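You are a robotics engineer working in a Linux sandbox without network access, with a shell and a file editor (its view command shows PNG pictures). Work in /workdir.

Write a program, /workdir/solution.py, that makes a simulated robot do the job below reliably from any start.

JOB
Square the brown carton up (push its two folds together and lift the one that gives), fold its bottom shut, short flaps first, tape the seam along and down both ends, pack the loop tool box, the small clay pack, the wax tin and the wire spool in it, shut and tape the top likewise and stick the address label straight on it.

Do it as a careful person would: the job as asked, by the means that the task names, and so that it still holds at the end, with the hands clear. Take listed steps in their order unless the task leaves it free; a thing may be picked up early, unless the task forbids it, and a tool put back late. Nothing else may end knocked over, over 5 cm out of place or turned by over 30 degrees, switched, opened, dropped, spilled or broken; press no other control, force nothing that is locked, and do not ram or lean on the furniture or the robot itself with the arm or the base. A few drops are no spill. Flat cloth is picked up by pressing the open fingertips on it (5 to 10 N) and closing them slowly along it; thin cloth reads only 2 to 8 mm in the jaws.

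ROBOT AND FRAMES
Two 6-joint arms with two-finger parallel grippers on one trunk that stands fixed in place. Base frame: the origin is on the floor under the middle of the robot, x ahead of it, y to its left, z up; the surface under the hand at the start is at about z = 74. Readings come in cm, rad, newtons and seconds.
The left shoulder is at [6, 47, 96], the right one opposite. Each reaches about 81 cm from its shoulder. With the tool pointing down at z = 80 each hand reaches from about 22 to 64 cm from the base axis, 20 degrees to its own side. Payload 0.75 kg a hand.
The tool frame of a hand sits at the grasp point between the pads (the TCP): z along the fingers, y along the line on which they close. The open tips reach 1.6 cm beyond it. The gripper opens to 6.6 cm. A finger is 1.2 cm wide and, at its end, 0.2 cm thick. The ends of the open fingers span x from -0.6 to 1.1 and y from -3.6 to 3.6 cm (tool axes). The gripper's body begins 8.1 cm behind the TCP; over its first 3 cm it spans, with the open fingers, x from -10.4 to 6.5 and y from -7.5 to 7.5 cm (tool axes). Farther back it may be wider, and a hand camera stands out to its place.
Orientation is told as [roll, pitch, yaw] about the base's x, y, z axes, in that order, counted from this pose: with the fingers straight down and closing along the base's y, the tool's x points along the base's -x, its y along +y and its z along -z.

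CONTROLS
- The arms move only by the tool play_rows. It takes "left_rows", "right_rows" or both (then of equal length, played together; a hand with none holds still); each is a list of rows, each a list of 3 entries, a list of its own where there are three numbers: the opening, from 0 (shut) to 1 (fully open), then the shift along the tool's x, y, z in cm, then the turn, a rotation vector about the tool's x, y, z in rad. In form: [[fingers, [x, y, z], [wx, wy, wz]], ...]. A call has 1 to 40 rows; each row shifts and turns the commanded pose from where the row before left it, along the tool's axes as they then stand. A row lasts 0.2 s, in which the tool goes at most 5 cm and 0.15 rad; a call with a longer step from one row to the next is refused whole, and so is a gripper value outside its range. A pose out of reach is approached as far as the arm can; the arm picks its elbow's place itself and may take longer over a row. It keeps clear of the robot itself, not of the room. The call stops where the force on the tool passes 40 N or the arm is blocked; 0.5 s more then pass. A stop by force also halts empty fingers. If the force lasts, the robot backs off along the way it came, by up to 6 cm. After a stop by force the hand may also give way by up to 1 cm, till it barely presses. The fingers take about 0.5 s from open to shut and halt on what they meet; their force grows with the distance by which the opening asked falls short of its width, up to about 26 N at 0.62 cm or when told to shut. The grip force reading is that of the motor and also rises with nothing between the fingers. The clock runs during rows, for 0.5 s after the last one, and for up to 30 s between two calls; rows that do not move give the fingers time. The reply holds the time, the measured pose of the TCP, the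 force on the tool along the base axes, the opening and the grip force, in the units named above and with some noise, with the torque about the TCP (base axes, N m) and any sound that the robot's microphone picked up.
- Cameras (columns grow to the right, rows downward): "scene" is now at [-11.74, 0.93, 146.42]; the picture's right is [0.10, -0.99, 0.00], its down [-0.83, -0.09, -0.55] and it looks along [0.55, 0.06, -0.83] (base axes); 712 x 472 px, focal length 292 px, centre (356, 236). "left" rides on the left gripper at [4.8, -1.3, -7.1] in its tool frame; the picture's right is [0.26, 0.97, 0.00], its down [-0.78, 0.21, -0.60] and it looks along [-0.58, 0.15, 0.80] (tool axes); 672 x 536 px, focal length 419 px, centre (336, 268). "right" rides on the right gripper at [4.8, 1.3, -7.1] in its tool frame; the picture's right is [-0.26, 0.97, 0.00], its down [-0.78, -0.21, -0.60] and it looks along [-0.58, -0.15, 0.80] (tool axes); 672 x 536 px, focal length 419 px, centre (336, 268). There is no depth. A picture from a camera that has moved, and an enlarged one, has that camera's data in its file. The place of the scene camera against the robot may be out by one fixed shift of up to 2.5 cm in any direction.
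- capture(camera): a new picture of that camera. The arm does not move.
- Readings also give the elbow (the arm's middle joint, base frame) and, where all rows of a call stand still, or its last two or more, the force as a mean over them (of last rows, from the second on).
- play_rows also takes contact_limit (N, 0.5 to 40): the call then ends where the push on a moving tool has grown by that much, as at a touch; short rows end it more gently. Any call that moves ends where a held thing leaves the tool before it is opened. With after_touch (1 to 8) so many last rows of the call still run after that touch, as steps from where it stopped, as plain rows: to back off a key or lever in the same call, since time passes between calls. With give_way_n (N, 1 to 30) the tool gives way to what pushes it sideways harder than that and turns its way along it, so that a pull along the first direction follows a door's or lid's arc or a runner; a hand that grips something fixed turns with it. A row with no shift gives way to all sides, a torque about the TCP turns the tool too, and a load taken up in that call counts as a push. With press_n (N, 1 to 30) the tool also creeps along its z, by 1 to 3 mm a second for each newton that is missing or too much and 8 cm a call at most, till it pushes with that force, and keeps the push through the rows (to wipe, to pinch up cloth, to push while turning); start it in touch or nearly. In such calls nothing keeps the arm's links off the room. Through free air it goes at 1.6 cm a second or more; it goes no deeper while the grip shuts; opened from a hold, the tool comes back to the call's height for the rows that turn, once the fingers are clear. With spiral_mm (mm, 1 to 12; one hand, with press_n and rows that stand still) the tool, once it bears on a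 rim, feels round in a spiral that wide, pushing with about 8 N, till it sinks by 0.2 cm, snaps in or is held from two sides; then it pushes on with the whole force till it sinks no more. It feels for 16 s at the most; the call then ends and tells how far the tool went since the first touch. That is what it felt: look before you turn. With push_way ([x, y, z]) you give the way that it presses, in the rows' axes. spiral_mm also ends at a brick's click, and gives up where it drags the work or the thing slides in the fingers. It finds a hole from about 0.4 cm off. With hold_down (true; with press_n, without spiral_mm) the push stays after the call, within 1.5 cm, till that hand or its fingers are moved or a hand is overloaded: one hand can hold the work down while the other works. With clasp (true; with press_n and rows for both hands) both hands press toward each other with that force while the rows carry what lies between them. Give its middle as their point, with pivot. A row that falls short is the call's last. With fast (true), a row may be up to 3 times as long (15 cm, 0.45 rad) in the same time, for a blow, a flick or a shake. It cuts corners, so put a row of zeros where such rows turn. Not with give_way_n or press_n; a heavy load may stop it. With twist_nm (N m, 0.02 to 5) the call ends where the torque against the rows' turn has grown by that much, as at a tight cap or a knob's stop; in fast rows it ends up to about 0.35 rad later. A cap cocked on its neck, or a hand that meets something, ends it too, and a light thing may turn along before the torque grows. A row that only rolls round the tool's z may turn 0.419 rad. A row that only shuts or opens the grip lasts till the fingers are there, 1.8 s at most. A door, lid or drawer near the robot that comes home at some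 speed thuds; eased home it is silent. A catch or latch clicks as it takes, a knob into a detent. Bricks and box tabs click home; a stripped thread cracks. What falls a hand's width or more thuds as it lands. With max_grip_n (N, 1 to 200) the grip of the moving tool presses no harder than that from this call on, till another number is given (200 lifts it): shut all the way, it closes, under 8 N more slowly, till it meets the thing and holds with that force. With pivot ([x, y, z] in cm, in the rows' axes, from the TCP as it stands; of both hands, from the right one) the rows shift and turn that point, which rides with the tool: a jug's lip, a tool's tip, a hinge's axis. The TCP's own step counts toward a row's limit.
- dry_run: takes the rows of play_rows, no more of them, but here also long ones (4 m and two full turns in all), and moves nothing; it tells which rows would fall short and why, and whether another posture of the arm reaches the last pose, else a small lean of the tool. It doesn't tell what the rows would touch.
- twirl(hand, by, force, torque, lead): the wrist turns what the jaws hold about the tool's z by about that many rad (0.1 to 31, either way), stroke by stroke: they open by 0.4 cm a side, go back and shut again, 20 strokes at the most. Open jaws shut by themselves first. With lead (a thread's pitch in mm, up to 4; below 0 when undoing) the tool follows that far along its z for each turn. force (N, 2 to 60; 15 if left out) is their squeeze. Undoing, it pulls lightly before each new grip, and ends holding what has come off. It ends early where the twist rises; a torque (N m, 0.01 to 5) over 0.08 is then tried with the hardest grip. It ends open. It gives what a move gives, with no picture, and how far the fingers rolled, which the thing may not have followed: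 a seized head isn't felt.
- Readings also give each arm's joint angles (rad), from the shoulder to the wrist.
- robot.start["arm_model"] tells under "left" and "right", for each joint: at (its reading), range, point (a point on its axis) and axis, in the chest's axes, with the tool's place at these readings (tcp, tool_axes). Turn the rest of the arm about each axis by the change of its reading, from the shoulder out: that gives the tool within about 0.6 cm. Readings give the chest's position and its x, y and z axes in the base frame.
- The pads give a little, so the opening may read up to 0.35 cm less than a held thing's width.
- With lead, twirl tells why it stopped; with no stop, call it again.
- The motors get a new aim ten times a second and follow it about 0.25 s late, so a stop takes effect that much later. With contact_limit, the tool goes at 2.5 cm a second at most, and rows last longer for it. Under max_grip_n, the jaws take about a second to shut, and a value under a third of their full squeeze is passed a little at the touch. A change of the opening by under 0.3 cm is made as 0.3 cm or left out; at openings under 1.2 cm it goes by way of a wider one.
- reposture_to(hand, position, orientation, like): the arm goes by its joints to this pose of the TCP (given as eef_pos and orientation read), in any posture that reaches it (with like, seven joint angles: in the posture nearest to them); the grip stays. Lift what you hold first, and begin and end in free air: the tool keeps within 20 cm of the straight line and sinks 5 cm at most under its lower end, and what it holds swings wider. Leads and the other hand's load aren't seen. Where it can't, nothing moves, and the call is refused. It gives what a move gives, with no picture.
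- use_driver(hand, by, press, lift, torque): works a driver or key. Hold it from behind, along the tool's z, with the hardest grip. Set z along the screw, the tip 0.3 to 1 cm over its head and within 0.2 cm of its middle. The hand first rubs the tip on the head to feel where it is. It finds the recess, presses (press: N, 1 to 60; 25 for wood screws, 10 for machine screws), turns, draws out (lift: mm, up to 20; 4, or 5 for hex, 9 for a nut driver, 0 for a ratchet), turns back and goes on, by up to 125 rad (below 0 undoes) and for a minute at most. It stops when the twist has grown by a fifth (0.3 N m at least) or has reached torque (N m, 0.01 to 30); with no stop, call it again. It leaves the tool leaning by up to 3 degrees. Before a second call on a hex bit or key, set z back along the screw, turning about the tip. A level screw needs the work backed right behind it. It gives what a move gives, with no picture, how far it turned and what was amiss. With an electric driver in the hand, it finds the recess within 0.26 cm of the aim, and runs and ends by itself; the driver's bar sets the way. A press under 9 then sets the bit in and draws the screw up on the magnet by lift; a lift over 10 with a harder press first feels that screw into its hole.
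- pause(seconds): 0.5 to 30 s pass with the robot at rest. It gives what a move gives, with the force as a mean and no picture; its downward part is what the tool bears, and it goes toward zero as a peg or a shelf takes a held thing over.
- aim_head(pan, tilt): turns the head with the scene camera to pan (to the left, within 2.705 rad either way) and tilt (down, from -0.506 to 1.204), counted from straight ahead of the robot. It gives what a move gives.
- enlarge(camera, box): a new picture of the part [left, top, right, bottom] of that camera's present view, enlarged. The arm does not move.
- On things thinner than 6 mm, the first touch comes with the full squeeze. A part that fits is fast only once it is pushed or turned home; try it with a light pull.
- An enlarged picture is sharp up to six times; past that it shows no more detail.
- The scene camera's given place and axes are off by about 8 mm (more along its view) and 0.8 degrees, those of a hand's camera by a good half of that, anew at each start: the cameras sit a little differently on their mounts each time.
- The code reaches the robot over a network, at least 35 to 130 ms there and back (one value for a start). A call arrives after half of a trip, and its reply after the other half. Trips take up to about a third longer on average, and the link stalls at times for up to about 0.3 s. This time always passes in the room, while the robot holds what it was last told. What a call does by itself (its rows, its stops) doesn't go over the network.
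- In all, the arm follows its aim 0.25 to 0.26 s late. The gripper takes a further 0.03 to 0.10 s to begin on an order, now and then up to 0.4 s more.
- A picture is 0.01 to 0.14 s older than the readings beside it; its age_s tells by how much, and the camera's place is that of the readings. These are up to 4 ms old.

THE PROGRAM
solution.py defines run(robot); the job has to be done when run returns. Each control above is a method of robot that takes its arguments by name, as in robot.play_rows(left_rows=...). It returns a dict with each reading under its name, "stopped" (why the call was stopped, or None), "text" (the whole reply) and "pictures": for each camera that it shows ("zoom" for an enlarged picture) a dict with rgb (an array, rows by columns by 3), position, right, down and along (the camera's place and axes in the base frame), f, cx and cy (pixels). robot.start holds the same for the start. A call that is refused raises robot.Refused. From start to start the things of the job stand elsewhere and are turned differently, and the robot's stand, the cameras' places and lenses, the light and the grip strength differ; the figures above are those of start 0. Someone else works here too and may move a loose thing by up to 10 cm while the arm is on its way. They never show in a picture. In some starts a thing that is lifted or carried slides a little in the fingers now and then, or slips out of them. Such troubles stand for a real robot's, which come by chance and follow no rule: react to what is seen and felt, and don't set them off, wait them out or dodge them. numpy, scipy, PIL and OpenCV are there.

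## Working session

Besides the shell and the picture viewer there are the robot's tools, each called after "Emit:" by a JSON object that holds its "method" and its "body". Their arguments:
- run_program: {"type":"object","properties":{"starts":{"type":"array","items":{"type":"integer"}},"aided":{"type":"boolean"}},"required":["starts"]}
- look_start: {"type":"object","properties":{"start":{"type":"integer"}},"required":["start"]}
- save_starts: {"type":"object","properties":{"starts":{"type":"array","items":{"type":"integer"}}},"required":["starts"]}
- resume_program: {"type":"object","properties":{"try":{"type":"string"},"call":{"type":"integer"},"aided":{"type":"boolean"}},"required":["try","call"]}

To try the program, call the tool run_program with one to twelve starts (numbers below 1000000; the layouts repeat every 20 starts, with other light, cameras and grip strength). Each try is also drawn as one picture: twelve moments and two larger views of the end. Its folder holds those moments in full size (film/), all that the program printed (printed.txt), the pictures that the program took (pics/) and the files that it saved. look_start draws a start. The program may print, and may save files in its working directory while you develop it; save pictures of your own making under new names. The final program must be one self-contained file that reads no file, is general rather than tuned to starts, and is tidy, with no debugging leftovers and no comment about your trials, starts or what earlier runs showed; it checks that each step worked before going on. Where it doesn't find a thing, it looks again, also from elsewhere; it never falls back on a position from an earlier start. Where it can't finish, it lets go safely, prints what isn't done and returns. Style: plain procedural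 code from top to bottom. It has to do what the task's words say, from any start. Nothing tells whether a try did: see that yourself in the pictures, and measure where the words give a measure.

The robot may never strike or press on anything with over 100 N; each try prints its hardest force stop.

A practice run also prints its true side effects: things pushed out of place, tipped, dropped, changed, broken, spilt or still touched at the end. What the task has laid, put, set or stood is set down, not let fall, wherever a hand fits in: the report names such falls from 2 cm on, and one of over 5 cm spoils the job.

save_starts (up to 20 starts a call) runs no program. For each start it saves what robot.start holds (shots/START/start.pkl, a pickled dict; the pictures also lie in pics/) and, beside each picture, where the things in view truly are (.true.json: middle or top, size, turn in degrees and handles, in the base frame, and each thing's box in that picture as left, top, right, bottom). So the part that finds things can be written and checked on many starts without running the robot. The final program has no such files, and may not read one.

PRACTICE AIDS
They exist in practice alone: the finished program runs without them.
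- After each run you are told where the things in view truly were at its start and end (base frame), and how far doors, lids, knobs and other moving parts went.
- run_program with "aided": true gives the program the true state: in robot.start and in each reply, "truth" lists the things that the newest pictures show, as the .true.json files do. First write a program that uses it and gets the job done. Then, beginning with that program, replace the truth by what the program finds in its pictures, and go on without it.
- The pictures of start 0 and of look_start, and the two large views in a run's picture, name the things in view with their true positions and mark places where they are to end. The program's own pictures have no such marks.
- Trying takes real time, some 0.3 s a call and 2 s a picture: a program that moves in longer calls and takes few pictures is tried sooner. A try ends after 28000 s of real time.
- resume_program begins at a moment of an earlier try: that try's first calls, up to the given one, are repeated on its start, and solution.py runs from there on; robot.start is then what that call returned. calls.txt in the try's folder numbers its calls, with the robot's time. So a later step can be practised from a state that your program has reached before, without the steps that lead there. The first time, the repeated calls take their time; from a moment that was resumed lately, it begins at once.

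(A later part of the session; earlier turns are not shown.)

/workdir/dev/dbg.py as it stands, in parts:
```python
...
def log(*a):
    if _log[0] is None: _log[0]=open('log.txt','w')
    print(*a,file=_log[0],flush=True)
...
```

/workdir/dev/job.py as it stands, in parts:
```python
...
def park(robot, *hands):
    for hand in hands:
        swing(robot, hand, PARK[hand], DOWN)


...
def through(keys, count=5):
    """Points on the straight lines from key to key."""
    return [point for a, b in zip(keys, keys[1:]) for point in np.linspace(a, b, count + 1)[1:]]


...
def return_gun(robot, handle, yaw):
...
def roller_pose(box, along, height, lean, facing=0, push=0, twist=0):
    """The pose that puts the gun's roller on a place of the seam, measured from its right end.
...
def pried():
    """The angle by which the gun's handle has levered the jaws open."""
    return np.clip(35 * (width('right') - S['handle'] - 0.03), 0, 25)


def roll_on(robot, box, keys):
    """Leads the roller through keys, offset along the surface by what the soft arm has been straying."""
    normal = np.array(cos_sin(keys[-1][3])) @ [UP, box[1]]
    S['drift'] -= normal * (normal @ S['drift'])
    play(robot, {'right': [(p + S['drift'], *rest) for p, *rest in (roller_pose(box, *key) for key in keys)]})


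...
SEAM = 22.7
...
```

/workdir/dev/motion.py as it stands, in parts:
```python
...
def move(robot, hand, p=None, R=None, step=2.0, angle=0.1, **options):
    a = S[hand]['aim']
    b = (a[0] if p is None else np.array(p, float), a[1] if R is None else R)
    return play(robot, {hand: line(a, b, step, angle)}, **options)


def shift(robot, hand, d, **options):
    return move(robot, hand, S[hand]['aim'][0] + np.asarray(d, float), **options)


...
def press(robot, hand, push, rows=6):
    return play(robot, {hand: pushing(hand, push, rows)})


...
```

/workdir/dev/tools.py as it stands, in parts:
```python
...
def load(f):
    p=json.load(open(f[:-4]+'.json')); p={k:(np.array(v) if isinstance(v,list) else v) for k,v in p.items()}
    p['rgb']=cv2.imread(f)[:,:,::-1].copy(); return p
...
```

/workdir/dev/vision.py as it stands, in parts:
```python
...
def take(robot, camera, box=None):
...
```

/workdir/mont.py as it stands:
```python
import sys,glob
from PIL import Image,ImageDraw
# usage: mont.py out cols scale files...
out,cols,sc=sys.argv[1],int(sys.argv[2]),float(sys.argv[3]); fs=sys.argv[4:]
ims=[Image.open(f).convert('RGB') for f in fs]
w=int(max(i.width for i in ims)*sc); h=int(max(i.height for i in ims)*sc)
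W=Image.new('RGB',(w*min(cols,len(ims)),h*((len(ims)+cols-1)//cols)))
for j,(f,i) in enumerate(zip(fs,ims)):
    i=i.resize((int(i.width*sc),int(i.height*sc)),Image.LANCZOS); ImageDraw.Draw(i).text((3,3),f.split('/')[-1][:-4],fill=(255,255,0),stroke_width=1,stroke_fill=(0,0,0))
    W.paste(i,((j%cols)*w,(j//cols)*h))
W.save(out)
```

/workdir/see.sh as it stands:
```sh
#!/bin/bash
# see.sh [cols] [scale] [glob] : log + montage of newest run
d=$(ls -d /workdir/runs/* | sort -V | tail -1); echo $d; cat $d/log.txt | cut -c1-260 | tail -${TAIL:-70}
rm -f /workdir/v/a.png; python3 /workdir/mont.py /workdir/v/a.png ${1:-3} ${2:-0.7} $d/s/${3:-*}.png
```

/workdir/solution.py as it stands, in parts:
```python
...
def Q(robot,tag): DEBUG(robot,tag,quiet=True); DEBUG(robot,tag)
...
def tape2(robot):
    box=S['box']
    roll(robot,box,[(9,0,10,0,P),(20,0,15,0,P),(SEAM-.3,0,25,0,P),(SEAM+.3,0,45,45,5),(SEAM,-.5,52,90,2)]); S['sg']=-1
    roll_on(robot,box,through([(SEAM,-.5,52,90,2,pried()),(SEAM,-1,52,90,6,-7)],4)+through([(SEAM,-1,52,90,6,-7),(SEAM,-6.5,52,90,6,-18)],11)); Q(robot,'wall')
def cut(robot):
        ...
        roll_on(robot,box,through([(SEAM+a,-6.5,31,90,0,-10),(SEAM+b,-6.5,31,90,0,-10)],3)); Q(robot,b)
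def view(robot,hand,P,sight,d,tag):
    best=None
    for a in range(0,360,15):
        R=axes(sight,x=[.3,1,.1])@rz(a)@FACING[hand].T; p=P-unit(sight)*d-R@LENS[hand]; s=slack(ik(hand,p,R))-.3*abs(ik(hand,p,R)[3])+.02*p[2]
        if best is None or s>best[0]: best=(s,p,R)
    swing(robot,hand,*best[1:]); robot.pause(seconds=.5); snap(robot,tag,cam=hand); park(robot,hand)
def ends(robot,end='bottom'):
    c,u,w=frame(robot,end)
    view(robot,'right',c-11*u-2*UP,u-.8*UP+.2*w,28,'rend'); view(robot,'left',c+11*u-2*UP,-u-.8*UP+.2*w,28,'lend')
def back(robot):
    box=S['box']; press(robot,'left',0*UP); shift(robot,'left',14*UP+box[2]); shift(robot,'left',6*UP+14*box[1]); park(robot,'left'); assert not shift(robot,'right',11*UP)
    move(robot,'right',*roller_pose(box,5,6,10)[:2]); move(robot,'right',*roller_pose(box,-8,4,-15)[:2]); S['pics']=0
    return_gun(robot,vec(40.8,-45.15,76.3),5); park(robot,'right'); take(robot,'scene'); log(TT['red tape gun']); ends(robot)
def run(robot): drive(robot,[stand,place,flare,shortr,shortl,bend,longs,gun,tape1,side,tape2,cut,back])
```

```bash
cd /workdir; cat dev/vision.py
```

```text
from motion import *

LENGTH, WIDTH, WALL, SHORT_WALL, FLAP, BOARD = 22.0, 15.0, 9.6, 8.8, 7.62, 0.35
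LENS = {'left': vec(4.8, -1.3, -7.1), 'right': vec(4.8, 1.3, -7.1)}
FACING = {'left': axes([-0.58, 0.15, 0.8], x=[0.26, 0.97, 0]), 'right': axes([-0.58, -0.15, 0.8], x=[-0.26, 0.97, 0])}
PARK = {'left': vec(25, 55, 110), 'right': vec(25, -55, 110)}


# ---------------------------------------------------------------- pictures

def camera_pose(camera, shot, offset=None, mount=None):
    """Where a camera truly was for a picture, given the errors of the joints and of its mount."""
    place, R = shot['position'], axes(shot['along'], x=shot['right'])
    mount = S[camera]['mount'] if mount is None else mount
    if camera == 'scene':
        return place + mount[:3], turn(mount[3:]) @ R
    offset = S[camera]['offset'] if offset is None else offset
    (p0, R0), (p1, R1) = shot['tool'], fk(camera, shot['joints'] + offset)
    return p1 + R1 @ (R0.T @ (place - p0) + mount[:3]), R1 @ turn(mount[3:]) @ R0.T @ R


def take(robot, camera, box=None):
    if box is None:
        shot = dict(note(robot.capture(camera=camera))['pictures'][camera])
    else:
        shot = dict(note(robot.enlarge(camera=camera, box=box))['pictures']['zoom'])
    if camera in HANDS:
        shot.update(tool=read_pose(camera), joints=read_joints(camera))
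    shot['pose'] = camera_pose(camera, shot)
    return shot


def project(shot, points, at=None):
    place, R = shot['pose'] if at is None else at
    d = (np.asarray(points, float) - place) @ R
    return shot['f'] * d[..., :2] / d[..., 2:] + vec(shot['cx'], shot['cy'])


def close_up(robot, centre, radius):
    """An enlarged picture of the scene camera round a point."""
    whole = S['overview']
    u, v = project(whole, centre)
    r = radius * whole['f'] / ((centre - whole['pose'][0]) @ whole['pose'][1][:, 2])
    rows, columns = whole['rgb'].shape[:2]
    box = np.clip([u - 1.5 * r, v - r, u + 1.5 * r, v + r], 0, [columns, rows, columns, rows])
    return take(robot, 'scene', [int(b) for b in box])


def plan_view(shot, z, centre, radius, scale):
    """The picture as if all lay at height z and was seen from above; rows run along x, columns along y."""
    steps = np.arange(-radius, radius, 1 / scale)
    x, y = np.meshgrid(centre[0] + steps, centre[1] + steps, indexing='ij')
    uv = project(shot, np.stack([x, y, np.full_like(x, z)], -1)).astype(np.float32) - 0.5
    return cv2.remap(shot['rgb'], uv[..., 0], uv[..., 1], cv2.INTER_LINEAR).astype(np.float32), x, y


def brownness(rgb):
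    """High on card, near zero on the grey table and the black robot."""
    return (rgb[..., 0] - rgb[..., 2]) / (rgb.sum(-1) + 40)


def find_edges(shot, channel, points, along, inward, reach, at=None, least=0.06):
    """Seeks the step in a channel across each point of a model's edges: image points, normals, found."""
    uv = project(shot, points, at)
    tangent = project(shot, points + 0.1 * along, at) - uv
    normal = tangent[:, ::-1] * vec(-1, 1) / np.linalg.norm(tangent, axis=1, keepdims=True)
    normal *= -np.sign(((project(shot, points + 0.1 * inward, at) - uv) * normal).sum(1, keepdims=True))
    steps = np.arange(-reach - 2, reach + 2.01, 0.25)
    probes = uv[:, None] + steps[None, :, None] * normal[:, None] - 0.5
    values = map_coordinates(channel, [probes[..., 1], probes[..., 0]], order=1, cval=np.nan)
    steps = steps[4:-4]
    fall = np.nan_to_num(values[:, :-8] - values[:, 8:]) * (1 - 0.3 * np.abs(steps) / reach)
    peak = fall.max(1, keepdims=True)
    near = np.clip(fall.argmax(1)[:, None] + np.arange(-4, 5), 0, len(steps) - 1)
    share = np.maximum(np.take_along_axis(fall, near, 1) - 0.5 * peak, 0) + 1e-9
    return uv + normal * ((steps[near] * share).sum(1) / share.sum(1))[:, None], normal, peak[:, 0] > least


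def edge_points(edges, spacing=1.2):
    """Points, directions and inward directions along edges given as (from, to, inward)."""
    rows = []
    for a, b, inward in np.array(edges, float):
        count = max(2, int(np.linalg.norm(b - a) / spacing))
        rows += [(a + (b - a) * t, unit(b - a), inward) for t in np.arange(1, count + 1) / (count + 1)]
    return np.array(rows).transpose(1, 0, 2)


# ---------------------------------------------------------------- the flat carton and the calibration

def flat_model(place):
    """The edges of the flaps that lie on top of the flat carton at (x, y, yaw) of its middle."""
    edges, half, slot = [], (LENGTH + WIDTH) / 2, 0.27
    for s in (1, -1):
        for a, b, root, za, zb in ((WIDTH - half + slot, half - slot, WALL / 2, 1.22, 1.22),
                                   (slot - half, WIDTH - half - slot, SHORT_WALL / 2, 0.71, 1.21)):
            near, far = s * root, s * (root + FLAP)
            edges += [((a, near, za), (a, far, za), (1, 0, 0)), ((b, near, zb), (b, far, zb), (-1, 0, 0)),
                      ((a, far, za), (b, far, zb), (0, -s, 0))]
    points, along, inward = edge_points(edges) @ rz(place[2]).T
    return points + vec(place[0], place[1], TABLE), along, inward


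def spot_flat(shot, guess=(42, -15, -90), radius=45, turns=90):
    """The rough (x, y, yaw) of the flat carton in a picture, or None."""
    view, x, y = plan_view(shot, TABLE + 1, guess, radius, 2)
    seen = view.sum(-1) > 60
    if seen.sum() < 3000:
        return None
    brown = cv2.GaussianBlur(brownness(view), (0, 0), 1)
    score = (seen * np.clip((brown - np.percentile(brown[seen], 15) - 0.08) / 0.03, -1, 1)).astype(np.float32)
    u, v = np.meshgrid(*[np.arange(-26, 26.1, 0.5)] * 2, indexing='ij')
    best = (0, None)
    for yaw in guess[2] + np.arange(-turns, turns, 2):
        c, s = cos_sin(yaw)
        out = np.maximum(np.abs(c * u + s * v) - (LENGTH + WIDTH) / 2, np.abs(c * v - s * u) - WALL / 2 - FLAP)
        shape = ((out < 0) * 1.0 - (out >= 0) * (out < 3)).astype(np.float32)
        match = cv2.filter2D(score, -1, shape, borderType=cv2.BORDER_CONSTANT)
        k = np.unravel_index(match.argmax(), match.shape)
        if match[k] > best[0]:
            best = (match[k], vec(x[k], y[k], yaw))
    return best[1] if best[0] > 2000 else None


def redness(shot):
    return (shot['rgb'][..., 0].astype(np.float32) - shot['rgb'][..., 2]) / 300


def flat_sighting(shot, rough):
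    """Matches the flat carton's edges in a picture from a camera whose place is only roughly known."""
    rough = spot_flat(shot, rough, 32, 14)
    if rough is None:
        return None
    model, (place, R), x = flat_model(rough), shot['pose'], np.zeros(6)
    for reach in (16, 10, 6, 4, 3, 3):
        uv, normal, found = find_edges(shot, redness(shot), *model, reach, (place + x[:3], turn(x[3:] / 30) @ R))

        def misfit(x):
            return ((project(shot, model[0], (place + x[:3], turn(x[3:] / 30) @ R)) - uv) * normal).sum(1)
        x = least_squares(lambda x: np.r_[misfit(x)[found], x * (1 if reach > 8 else 0.1)], x, loss='cauchy', f_scale=max(0.3, reach / 8)).x
    found &= np.abs(misfit(x)) < 1
    return (uv, normal, found) if found.sum() > 60 else None


def viewpoints(hand, centre, count):
    """Reachable poses from which a hand's camera sees a point, with the wrist in many postures."""
    dice, pool = np.random.default_rng(0), []
    for _ in range(1500):
        sight = unit([dice.uniform(-0.6, 0.8), dice.uniform(-0.3, 1.2) * SIGN[hand], -1])
        R = axes(sight, x=[0.3, 1, 0.1]) @ rz(dice.uniform(0, 360)) @ rx(-9) @ FACING[hand].T
        p = centre - sight * dice.uniform(32, 42) - R @ LENS[hand]
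        q = ik(hand, p, R)
        if p[2] > TABLE + 20 and 22 < p[0] < 52 and slack(q) > 0.15 and q[4] < 1.7 and abs(q[3]) < 1.6 and abs(q[5]) < 2.5:
            pool.append((q, p, R))
    chosen = pool[:1]
    while len(chosen) < count:
        chosen.append(max(pool, key=lambda a: min(np.linalg.norm((a[0] - b[0]) * vec(2, 2, 1, 1, 2, 1)) for b in chosen)))
    return [(p, R) for _, p, R in sorted(chosen, key=lambda a: a[0][5])]


def gather_views(robot, rough):
    centre = vec(rough[0], rough[1], TABLE + 1)
    views = [('scene', close_up(robot, centre, 21))]
    for hand in HANDS:
        for p, R in viewpoints(hand, centre, 9):
            try:
                swing(robot, hand, p, R)
            except robot.Refused:
                continue
            note(robot.pause(seconds=0.5))
            views.append((hand, take(robot, hand)))
        swing(robot, hand, PARK[hand], DOWN)
    return views


def fit_errors(views, rough):
    """The errors of the joints and cameras, and the flat carton's place, that best explain the views."""
    def unpack(y):
        errors = {'scene': dict(mount=np.r_[1.5 * y[24:27], np.radians(0.6) * y[27:30]])}
        for hand, z in zip(HANDS, (y[:12], y[12:24])):
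            errors[hand] = dict(offset=np.radians([0.7, 0.4, 0.4, 3, 3, 3]) * z[:6],
                                mount=np.r_[FACING[hand] @ (vec(0.3, 0.3, 0.8) * z[6:9]), np.radians(0.3) * z[9:]])
        return errors, rough + vec(3, 3, 5) * y[30:]

    def distances(y):
        errors, place = unpack(y)
        points = flat_model(place)[0]
        return [((project(shot, points, camera_pose(camera, shot, **errors[camera])) - seen[0]) * seen[1]).sum(1)[seen[2]]
                if seen else np.zeros(0) for (camera, shot), seen in zip(views, sightings)]

    def misfit(y, scale):
        d = np.concatenate(distances(y))
        return np.r_[y, np.sign(d) * scale * np.sqrt(np.log1p((d / scale) ** 2)) / 5]

    sightings, y = [flat_sighting(shot, rough) for _, shot in views], np.zeros(33)
    for scale in (40, 8, 3):
        y = least_squares(misfit, y, args=(scale,), ftol=1e-4).x
    for reach in (8, 4):
        errors, place = unpack(y)
        sightings = [find_edges(shot, redness(shot), *flat_model(place), reach, camera_pose(camera, shot, **errors[camera]))
                     for camera, shot in views]
        y = least_squares(misfit, y, args=(reach / 3,), ftol=1e-4).x
    matched = [camera for (camera, _), d in zip(views, distances(y)) if (np.abs(d) < 2.5).sum() > 50]
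    S['fit'] = [np.median(np.abs(d)).round(1) if len(d) else None for d in distances(y)]
    return (*unpack(y), 'scene' in matched and min(matched.count(hand) for hand in HANDS) >= 5)


def calibrate(robot):
    """Finds the errors of both arms and all three cameras from views of the flat carton; gives its place."""
    S['scene'] = dict(mount=np.zeros(6))
    for hand in HANDS:
        swing(robot, hand, PARK[hand], DOWN)
    note(robot.aim_head(pan=-0.05, tilt=0.85))
    for _ in range(3):
        S['overview'] = take(robot, 'scene')
        rough = spot_flat(S['overview'])
        if rough is None:
            continue
        errors, place, good = fit_errors(gather_views(robot, rough), rough)
        if good:
            for camera in errors:
                S[camera].update(errors[camera])
            S['overview']['pose'] = camera_pose('scene', S['overview'])
            for hand in HANDS:
                swing(robot, hand, PARK[hand], DOWN)
            return place
    raise Failure('the flat carton was not found')
```

```bash
cd /workdir; cat runs/071_start6/log.txt | sed 's/  */ /g' | cut -c1-200 | tail -42; ls runs/071_start6 runs/071_start6/s runs/071_start6/film; sed -n '325,345p' runs/071_start6/calls.txt | cut -c1-200
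```

```text
 [277] TEXT ['heard: rip']
[ 6.5 0. 7.5 0. 14. ] at [6.5 0.2 2.1] true [7. 0.7 1.3] pry -1 0 C [-4.7 1.5 -0.1] T -0.02 Fz 9.1 d [-0.3 -0.1 -0.6]
 [279] TEXT ['heard: rip']
[ 9. 0. 10. 0. 14.] at [8.6 0.2 2.1] true [9.1 0.8 1.3] pry -1 0 C [-4.7 1.5 -0.2] T -0.18 Fz 10.2 d [-0.5 0.1 -0.6]
== done tape1 call 280 t 417.6
side l tip [37.8 -1.9 91.8] e [-0.1 -0.3 -0.2] er [-0. -0. 0.] F [ 5. -4. 15.] w 1.62 q [0.7 0.9 0.8 0.8 1.5 1.4]
== done side call 289 t 431.6
 [290] TEXT ['heard: rip']
[11.2 0. 11. 0. 14. ] at [11.1 0. 2.1] true [11.4 0.6 1.3] pry -1 0 C [-4.6 1.6 -0.1] T -0.24 Fz 10.0 d [-0.5 0.2 -0.6]
 [292] TEXT ['heard: rip']
[13.4 0. 12. 0. 14. ] at [13.6 -0.2 2.1] true [13.8 0.4 1.3] pry -1 0 C [-4.6 1.6 -0.1] T -0.34 Fz 10.1 d [-0.3 0.1 -0.6]
 [294] TEXT ['heard: rip']
[15.6 0. 13. 0. 14. ] at [15.3 -0. 2.1] true [15.5 0.6 1.3] pry -1 0 C [-4.6 1.6 -0.1] T -0.31 Fz 7.8 d [-0.4 0.3 -0.6]
 [296] TEXT ['heard: rip']
[17.8 0. 14. 0. 14. ] at [17.8 -0.1 2.1] true [17.9 0.4 1.3] pry 0 0 C [-4.6 1.6 -0.2] T -0.35 Fz 7.7 d [-0.3 0.3 -0.6]
 [298] TEXT ['heard: rip']
[20. 0. 15. 0. 14.] at [20.1 0.1 2.2] true [20. 0.8 1.3] pry 0 0 C [-4.7 1.7 -0.1] T -0.47 Fz 9.5 d [-0.4 0.2 -0.6]
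 [300] TEXT ['heard: rip']
[22.4 0. 25. 0. 14. ] at [22.4 -0.3 1.8] true [21.6 0.4 1.2] pry 2 0 C [-4.4 1.8 -0. ] T -0.66 Fz 6.8 d [-0.2 0.3 -0.4]
[22.7 0. 35. 22.5 9.5] at [23.1 0.2 1.5] true [22. 0.8 1.2] pry 3 0 C [-4.4 1.8 -0.1] T -0.26 Fz 1.0 d [-0.3 0.4 -0.4]
[23. 0. 45. 45. 5.] at [24.1 0.2 0.9] true [24.1 0.8 0. ] pry -1 0 C [-4.5 1.4 -0.1] T 0.26 Fz -5.2 d [-0.4 0.2 -0.4]
[22.7 -0.5 52. 90. 2. ] at [24. 0. 0.4] true [23.9 0.7 -0.5] pry -1 0 C [-4.5 1.5 -0. ] T 0.47 Fz -3.3 d [-0.4 -0.1 -1.1]
 [308] TEXT ['the left forearm leant on something, up to 5 N', 'heard: rip']
wall at [22.2 0.3 -4.9] true [22.5 1.2 -6.7] pry -13 9 C [-5. 0.3 0.1] T 1.0 Fz -2.0 d [-0.4 -0.1 -1.1]
wall bb=90 fb=90 lb=100 rb=97 lt=0 bw=92 lw=88 rw=88 ([33.4, -11.6, 90.6], -77.0)
== done tape2 call 309 t 451.4
45 at [21.9 0. -5.7] true [22.4 0.9 -7.3] pry -14 9 C [-4.9 0.5 0.1] T 0.93 Fz -7.4 d [-0.4 -0.1 -1.1]
38 at [21.7 0. -5.9] true [22.3 0.9 -7.4] pry -14 9 C [-4.9 0.5 0.1] T 0.92 Fz -7.5 d [-0.4 -0.1 -1.1]
38 bb=90 fb=90 lb=100 rb=97 lt=0 bw=92 lw=88 rw=88 ([33.4, -11.7, 90.6], -77.0)
31 at [21.5 0.1 -5.7] true [22.3 0.9 -7.1] pry -14 9 C [-4.8 0.5 0.1] T 0.63 Fz -4.7 d [-0.4 -0.1 -1.1]
31 bb=90 fb=90 lb=100 rb=97 ft=1 lt=0 bw=92 lw=88 ([33.6, -12.3, 90.6], -76.0)
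1.5 at [25.7 -0. -6.6] true [26.6 0.8 -7.9] pry -13 9 C [-4.9 0.5 0.1] T 0.23 Fz -3.3 d [-0.4 -0.1 -1.1]
3 at [27. -0.1 -6.5] true [28.1 0.7 -7.9] pry -13 8 C [-4.9 0.5 0.1] T 0.21 Fz -3.3 d [-0.4 -0.1 -1.1]
5 at [28.9 -0.1 -6.4] true [29.8 0.8 -7.7] pry -12 8 C [-5. 0.5 0.1] T 0.25 Fz -3.9 d [-0.4 -0.1 -1.1]
== done cut call 327 t 461.4
 [330] TEXT ['heard: snap']
 [333] STOP stopped in row 3 (right hand): the force on the tool passed its limit at 46 N (the readings are from after the stop); the commanded pose is now the me
 [334] STOP stopped in row 4 (right hand): the force on the tool passed its limit at 44 N (the readings are from after the stop); the commanded pose is now the me
 [335] STOP stopped in row 4 (right hand): the arm was blocked; the commanded pose is now the measured one
{'name': 'red tape gun', 'centre': [46.3, -40.3, 76.9], 'size': [30.7, 12.5, 5.8], 'yaw': 29.0, 'tilt': 0, 'foot_top_z': [74.0, 79.8], 'handles': [[38.9, -46.2, 76.9]]}
frame [ 26.54 -57.82 91.2 ] 2.8624052261117474
== done back call 352 t 535.6
runs/071_start6:
calls.txt
ck_back.pkl
ck_cut.pkl
ck_side.pkl
ck_tape1.pkl
ck_tape2.pkl
film
film.png
log.txt
pics
printed.txt
rec.pkl
s
solution.py

runs/071_start6/film:
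00_399s.png
01_407s.png
02_411s.png
03_416s.png
04_435s.png
05_440s.png
06_444s.png
07_452s.png
08_457s.png
09_461s.png
10_495s.png
11_536s.png

runs/071_start6/s:
0312_45.pkl
0312_45.png
0315_38.pkl
0315_38.png
0318_31.pkl
0318_31.png
0321_1.5.pkl
0321_1.5.png
0324_3.pkl
0324_3.png
0327_5.pkl
0327_5.png
0346_rend.pkl
0346_rend.png
0351_lend.pkl
0351_lend.png
325 461.4 s play_rows
326 461.5 s capture
327 461.6 s enlarge
328 463.5 s play_rows
329 465.7 s play_rows
330 467.9 s play_rows
331 472.0 s play_rows
332 473.8 s play_rows
333 475.0 s play_rows
334 476.3 s play_rows
335 477.7 s play_rows
336 484.3 s play_rows
337 489.2 s play_rows
338 490.6 s play_rows
339 492.4 s play_rows
340 495.3 s play_rows
341 495.4 s capture
342 495.5 s capture
343 504.2 s play_rows
344 506.9 s play_rows
345 508.0 s pause
```

```bash
cd /workdir; python3 mont.py v/a.png 2 0.7 runs/071_start6/film/08* runs/071_start6/film/09* runs/071_start6/film/10* runs/071_start6/s/0327_5.png; cat runs/071_start6/printed.txt | tail -20; python3 - <<'E'
import pickle,numpy as np
n,S,T,TT=pickle.load(open('/workdir/runs/071_start6/ck_cut.pkl','rb'))
print(S['right']['aim'],S['right']['push'],S['read']['right_width'],S['handle'],S['read']['right_eef_pos'],S['read']['right_joint angles'])
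print(S['box'])
E
```

```text
(array([ 30.0969209 ,  13.9084961 , 100.72970219]), array([[-0.10467155,  0.12041085,  0.9871905 ],
       [ 0.64765524, -0.74504213,  0.15954594],
       [ 0.75470958,  0.65605903,  0.        ]])) [ 0. -0. -0.] 2.45 2.18 [32.0, 11.92, 100.98] [1.466, 0.998, 0.0, 0.761, -1.569, 1.395, -2.114]
(array([33.65200736, -9.87947356, 91.2       ]), array([-0.15954594,  0.9871905 , -0.        ]), array([ 0.9871905 ,  0.15954594, -0.        ]))
```

View /workdir/v/a.png

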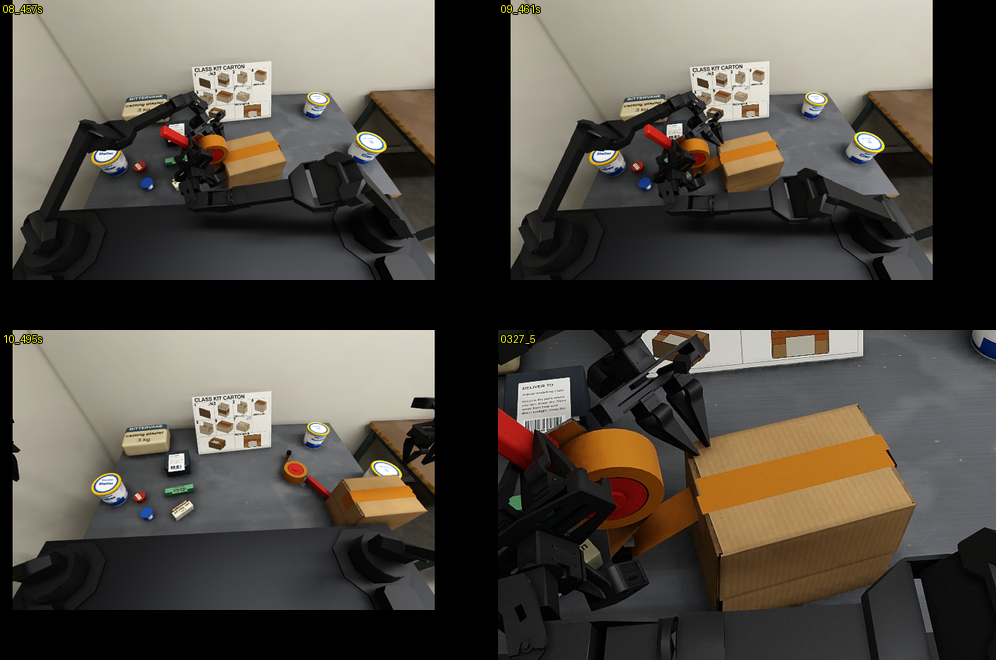

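```bash
cd /workdir; python3 mont.py v/a.png 3 0.62 runs/071_start6/s/0346_rend.png runs/071_start6/s/0351_lend.png runs/071_start6/s/0312_45.png runs/071_start6/s/0318_31.png runs/071_start6/s/0321_1.5.png runs/071_start6/s/0324_3.png
```

```text
(no output)
```

View /workdir/v/a.png

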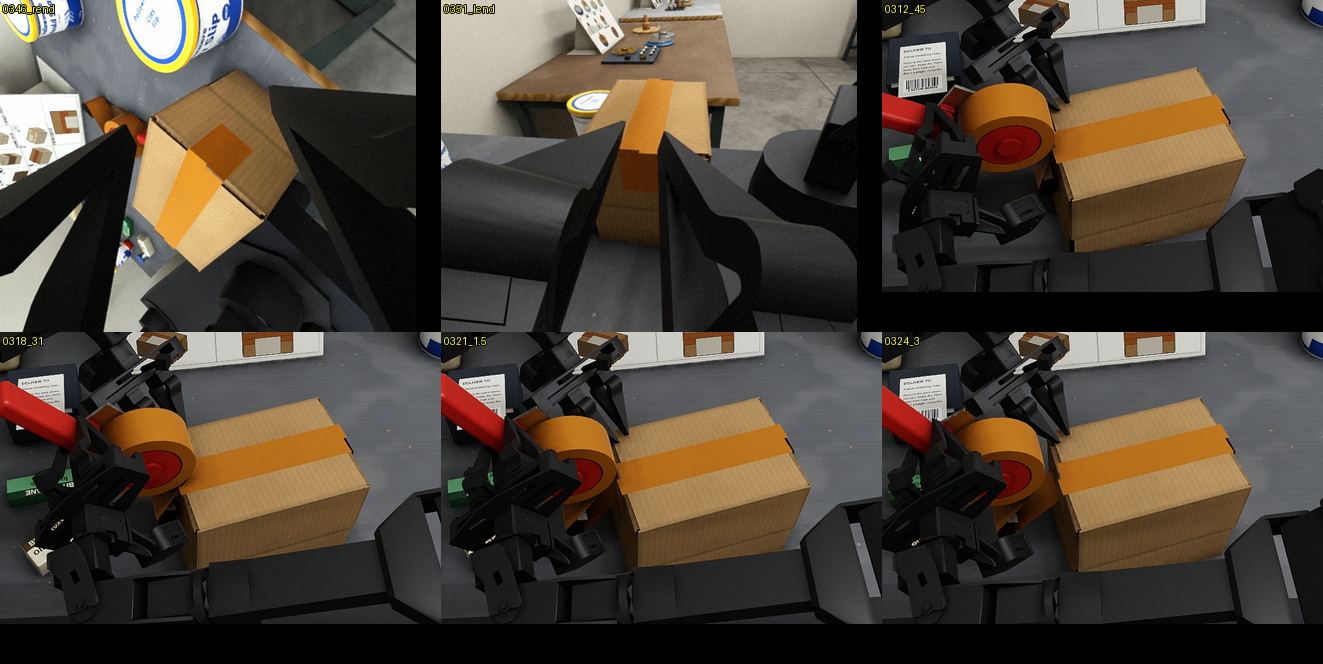

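```bash
cd /workdir; python3 - <<'E'
s=open('solution.py').read()
a=s.index("    roll_on(robot,box,through([(SEAM,-.5,52,90,2,pried())"); b=s.index("def view(")
s=s[:a]+'''    roll_on(robot,box,through([(SEAM,-.5,52,90,2,pried()),(SEAM,-1,52,90,5,-6)],4)+through([(SEAM,-1,52,90,5,-6),(SEAM,-5.8,52,90,5,-14)],10)); Q(robot,'wall')
def cut(robot):
    S['pics']=1
    box=S['box']
    keys=[(SEAM,-5.8,52,90,5,-14),(SEAM+1,-5.5,45,90,0,-9),(SEAM+1.5,-5,25,90,0,-4),(SEAM+2.5,-3,5,90,0,0),(SEAM+3,2,0,90,0,0),(SEAM+3,7,0,90,0,0)]
    for a,b in zip(keys,keys[1:]):
        roll_on(robot,box,through([a,b],5)); Q(robot,b[:3])
'''+s[b:]
a=s.index("def back("); b=s.index("def run(")
s=s[:a]+'''def back(robot):
    box=S['box']; S['sg']=1; S['pics']=1
    for k in ((12,7,0),(0,7,0),(-8,6,-15)):
        assert not move(robot,'right',*roller_pose(box,*k)[:2]); Q(robot,k)
    press(robot,'left',0*UP); shift(robot,'left',8*UP+box[2]); park(robot,'left'); S['pics']=0
    return_gun(robot,vec(40.8,-45.15,76.3),5); park(robot,'right'); take(robot,'scene'); log(TT['red tape gun']); ends(robot)
'''+s[b:]
open('solution.py','w').write(s)
E
echo "071_start6 side" > resume.txt
```

```text
(no output)
```

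Emit:
{"method": "resume_program", "body": {"try": "071_start6", "call": 289, "aided": true}}

```text
start 6: the program ran to its end; ended at 517 s after 63 calls; force stops 2, the hardest at 40 N; side effects: none; picture: runs/072_start6/film.png
truly, at the start (base frame, cm): brown carton middle [43.0, -10.7, 74.2], turned -80.0 degrees; loop tool box middle [42.2, 18.3, 75.2], turned 100.0 degrees; brown carton inside top [38.9, -11.4, 81.8], turned -80.0 degrees; small clay pack middle [31.9, 14.1, 75.6], turned -54.0 degrees; wax tin middle [39.5, 36.2, 75.3], turned -137.0 degrees; wire spool middle [30.4, 30.6, 75.7], turned 36.0 degrees; address label middle [55.0, 20.1, 81.5], turned -83.0 degrees; brown carton left bottom flap middle [34.3, -8.7, 74.8], turned to 0.0 degrees (shut 90.0, open 0.0); lid middle [41.0, 47.5, 84.6], turned -90.0 degrees; brown carton front bottom flap middle [34.5, -12.2, 74.2], turned to 0.0 degrees (shut 90.0, open 0.0); brown carton left wall middle [42.4, -7.2, 74.8], turned to 2.0 degrees (shut 90.0, open 0.0); brown carton left top flap middle [50.5, -5.8, 74.8], turned to 0.0 degrees (shut 90.0, open 0.0); brown carton front top flap middle [51.5, -9.2, 74.2], turned to 0.0 degrees (shut 90.0, open 0.0); shellac tub middle [41.0, 47.5, 79.4], turned -90.0 degrees; brown carton back bottom flap middle [37.1, -27.0, 75.1], turned to 0.0 degrees (shut 90.0, open 0.0); brown carton back wall middle [45.6, -25.5, 75.1], turned to 178.0 degrees (shut 90.0, open 0.0)
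truly, at the end (base frame, cm): brown carton middle [27.7, -16.7, 86.4], turned -70.0 degrees; loop tool box middle [42.2, 18.4, 75.2], turned 100.0 degrees; brown carton inside top [34.9, -14.1, 90.6], turned -70.0 degrees; small clay pack middle [32.0, 16.1, 75.6], turned -51.0 degrees; wax tin middle [39.5, 36.2, 75.3], turned -137.0 degrees; wire spool middle [30.4, 30.6, 75.7], turned 36.0 degrees; address label middle [55.0, 20.1, 81.5], turned -83.0 degrees; lid middle [41.0, 47.5, 84.6], turned -90.0 degrees; lid middle [41.0, -67.0, 84.6], turned -90.0 degrees; shellac tub middle [41.0, 47.5, 79.4], turned -90.0 degrees; clay slip tub middle [41.0, -67.0, 79.4], turned -90.0 degrees; brown carton right wall middle [38.8, -24.9, 86.4], turned to 87.7 degrees (shut 90.0, open 0.0); brown carton right bottom flap middle [37.7, -21.3, 90.4], turned to 96.8 degrees (shut 90.0, open 0.0); red tape gun middle [44.2, -43.0, 76.9], turned 6.0 degrees; brown carton front bottom flap middle [31.3, -15.5, 91.2], turned to 90.5 degrees (shut 90.0, open 0.0)
truly, parts that move: brown carton left bottom flap turns from 90 (shut) to 0 (open) degrees: 0 at the start, 0 to 164.1 on the way, 99.6 at the end; brown carton front bottom flap turns from 90 (shut) to 0 (open) degrees: 0 at the start, -25.7 to 90.6 on the way, 90.5 at the end; brown carton left wall turns from 90 (shut) to 0 (open) degrees: 2 at the start, 2 to 135 on the way, 87.7 at the end; brown carton left top flap turns from 90 (shut) to 0 (open) degrees: 0 at the start, 0 to 1.5 on the way, 1.5 at the end; brown carton front top flap turns from 90 (shut) to 0 (open) degrees: 0 at the start, -1.8 to 2.9 on the way, 1.2 at the end; brown carton back bottom flap turns from 90 (shut) to 0 (open) degrees: 0 at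 the start, -25 to 90.5 on the way, 90.5 at the end; brown carton back wall turns from 90 (shut) to 0 (open) degrees: 178 at the start, 45 to 178 on the way, 92.3 at the end; brown carton back top flap turns from 90 (shut) to 0 (open) degrees: 0 at the start, 0 to 1.9 on the way, 0.6 at the end
```

```bash
cd /workdir; TAIL=32 ./see.sh 4 0.5 | sed 's/  */ /g' | cut -c1-150
```

```text
/workdir/runs/072_start6
[15.6 0. 13. 0. 14. ] at [15.3 -0.1 1.9] true [15.6 -0. 1.3] pry -1 0 C [-4.3 1.6 -0.6] T -0.23 Fz 6.8 d [-0.3 0.3 -0.5]
 [296] TEXT ['heard: rip']
[17.8 0. 14. 0. 14. ] at [17.9 -0.1 1.9] true [18.1 -0. 1.3] pry 0 0 C [-4.4 1.5 -0.6] T -0.24 Fz 6.2 d [-0.2 0.2 -0.5]
 [298] TEXT ['heard: rip']
[20. 0. 15. 0. 14.] at [20. 0.2 1.9] true [20.3 0.2 1.3] pry 0 0 C [-4.3 1.5 -0.7] T -0.36 Fz 7.9 d [-0.3 0.2 -0.4]
(20, 0, 15, 0, 14) bb=90 fb=90 lb=100 bt=1 ft=1 lt=0 bw=92 lw=88 ([32.7, -10.1, 90.6], -80.0)
 [300] TEXT ['heard: rip']
[22.4 0. 25. 0. 14. ] at [22.4 -0.2 1.7] true [22.4 -0.1 1.2] pry 0 0 C [-4.3 1.6 -0.7] T -0.45 Fz 6.2 d [-0.2 0.2 -0.3]
[22.7 0. 35. 22.5 9.5] at [23.8 -0.2 0.5] true [23.8 -0.1 -0.1] pry 0 0 C [-4.3 1.5 -0.6] T 0.38 Fz -4.2 d [-0. -0.1 0.3]
[23. 0. 45. 45. 5.] at [23.6 0.2 1.4] true [23.7 0.3 0.8] pry -1 0 C [-4.2 1.6 -0.6] T 0.27 Fz -5.1 d [-0.2 -0.1 -0.1]
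[22.7 -0.5 52. 90. 2. ] at [23.8 0.3 0.4] true [23.9 0.3 -0.3] pry -2 0 C [-4.2 1.6 -0.7] T 0.43 Fz -3.7 d [-0.4 0.1 -0.8]
 [308] TEXT ['the left forearm leant on something, up to 6 N', 'heard: rip']
wall at [23. 0.2 -4.5] true [23.6 0.3 -6.1] pry -13 9 C [-4.6 0.3 -0.6] T 0.99 Fz -2.6 d [-0.4 -0.1 -0.8]
wall bb=90 fb=90 lb=100 rb=97 bt=1 lt=0 bw=92 lw=88 ([32.8, -10.4, 90.6], -79.0)
== done tape2 call 309 t 451.1
(23.7, -5.5, 45) at [24.7 -0.3 -8.4] true [25.6 -0.1 -9.6] pry -13 9 C [-4.4 0.7 -0.5] T 0.27 Fz -10.5 d [-0.4 -0.1 -0.8]
 [313] STOP stopped in row 3 (right hand): the force on the tool passed its limit at 40 N (the readings are from after the stop); the commanded pose i
 [313] TEXT ['heard: snap']
(24.2, -5, 25) at [ 24.4 -0.8 -12.8] true [ 25.3 -0.7 -14. ] pry -13 9 C [-4.5 0.6 -0.6] T 0.21 Fz -3.6 d [-0.4 -0.1 -0.8]
(24.2, -5, 25) bb=90 fb=90 lb=100 rb=97 bt=1 lt=0 bw=92 lw=88 ([32.9, -10.6, 90.6], -79.0)
 [316] STOP stopped in row 4 (right hand): the force on the tool passed its limit at 40 N (the readings are from after the stop); the commanded pose i
(25.2, -3, 5) at [ 20.6 -0.6 -15.2] true [ 20.8 -0.7 -15.7] pry -1 0 C [-4. 1.5 -0.8] T 0.27 Fz -1.6 d [-0.4 -0.1 -0.8]
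(25.2, -3, 5) bb=90 fb=90 lb=100 rb=97 bt=1 lt=2 bw=92 lw=88 ([34.9, -14.1, 90.6], -70.0)
(25.7, 2, 0) at [27.5 -0.6 1.9] true [28. -0.6 1.6] pry -1 0 C [-4.2 1.6 -0.6] T 0.09 Fz -7.8 d [-0.4 -0.1 -0.8]
(25.7, 7, 0) at [27.6 -0.6 6.8] true [28.1 -0.6 6.4] pry -1 0 C [-4.2 1.6 -0.7] T 0.06 Fz -7.7 d [-0.4 -0.1 -0.8]
== done cut call 324 t 460.8
(12, 7, 0) at [12.8 0. 9.1] true [13.3 -0. 8.6] pry -1 0 C [-4.3 1.6 -0.7] T 0.13 Fz -3.1 d [-0.4 -0.1 -0.8]
(0, 7, 0) at [0.8 0.1 9. ] true [ 1.3 -0. 8.8] pry -1 0 C [-4.1 1.6 -0.8] T 0.15 Fz -3.1 d [-0.4 -0.1 -0.8]
(-8, 6, -15) at [-7.3 0.3 8.1] true [-6.6 0.2 7.9] pry -1 0 C [-4.3 1.5 -0.8] T 0.02 Fz -3.3 d [-0.4 -0.1 -0.8]
{'name': 'red tape gun', 'centre': [44.2, -43.0, 76.9], 'size': [30.7, 12.5, 5.8], 'yaw': 6.0, 'tilt': 0, 'foot_top_z': [74.0, 79.8], 'handles': [[35.
frame [ 35.89 -13.8 91.2 ] 19.88516511385544
== done back call 352 t 516.8
```

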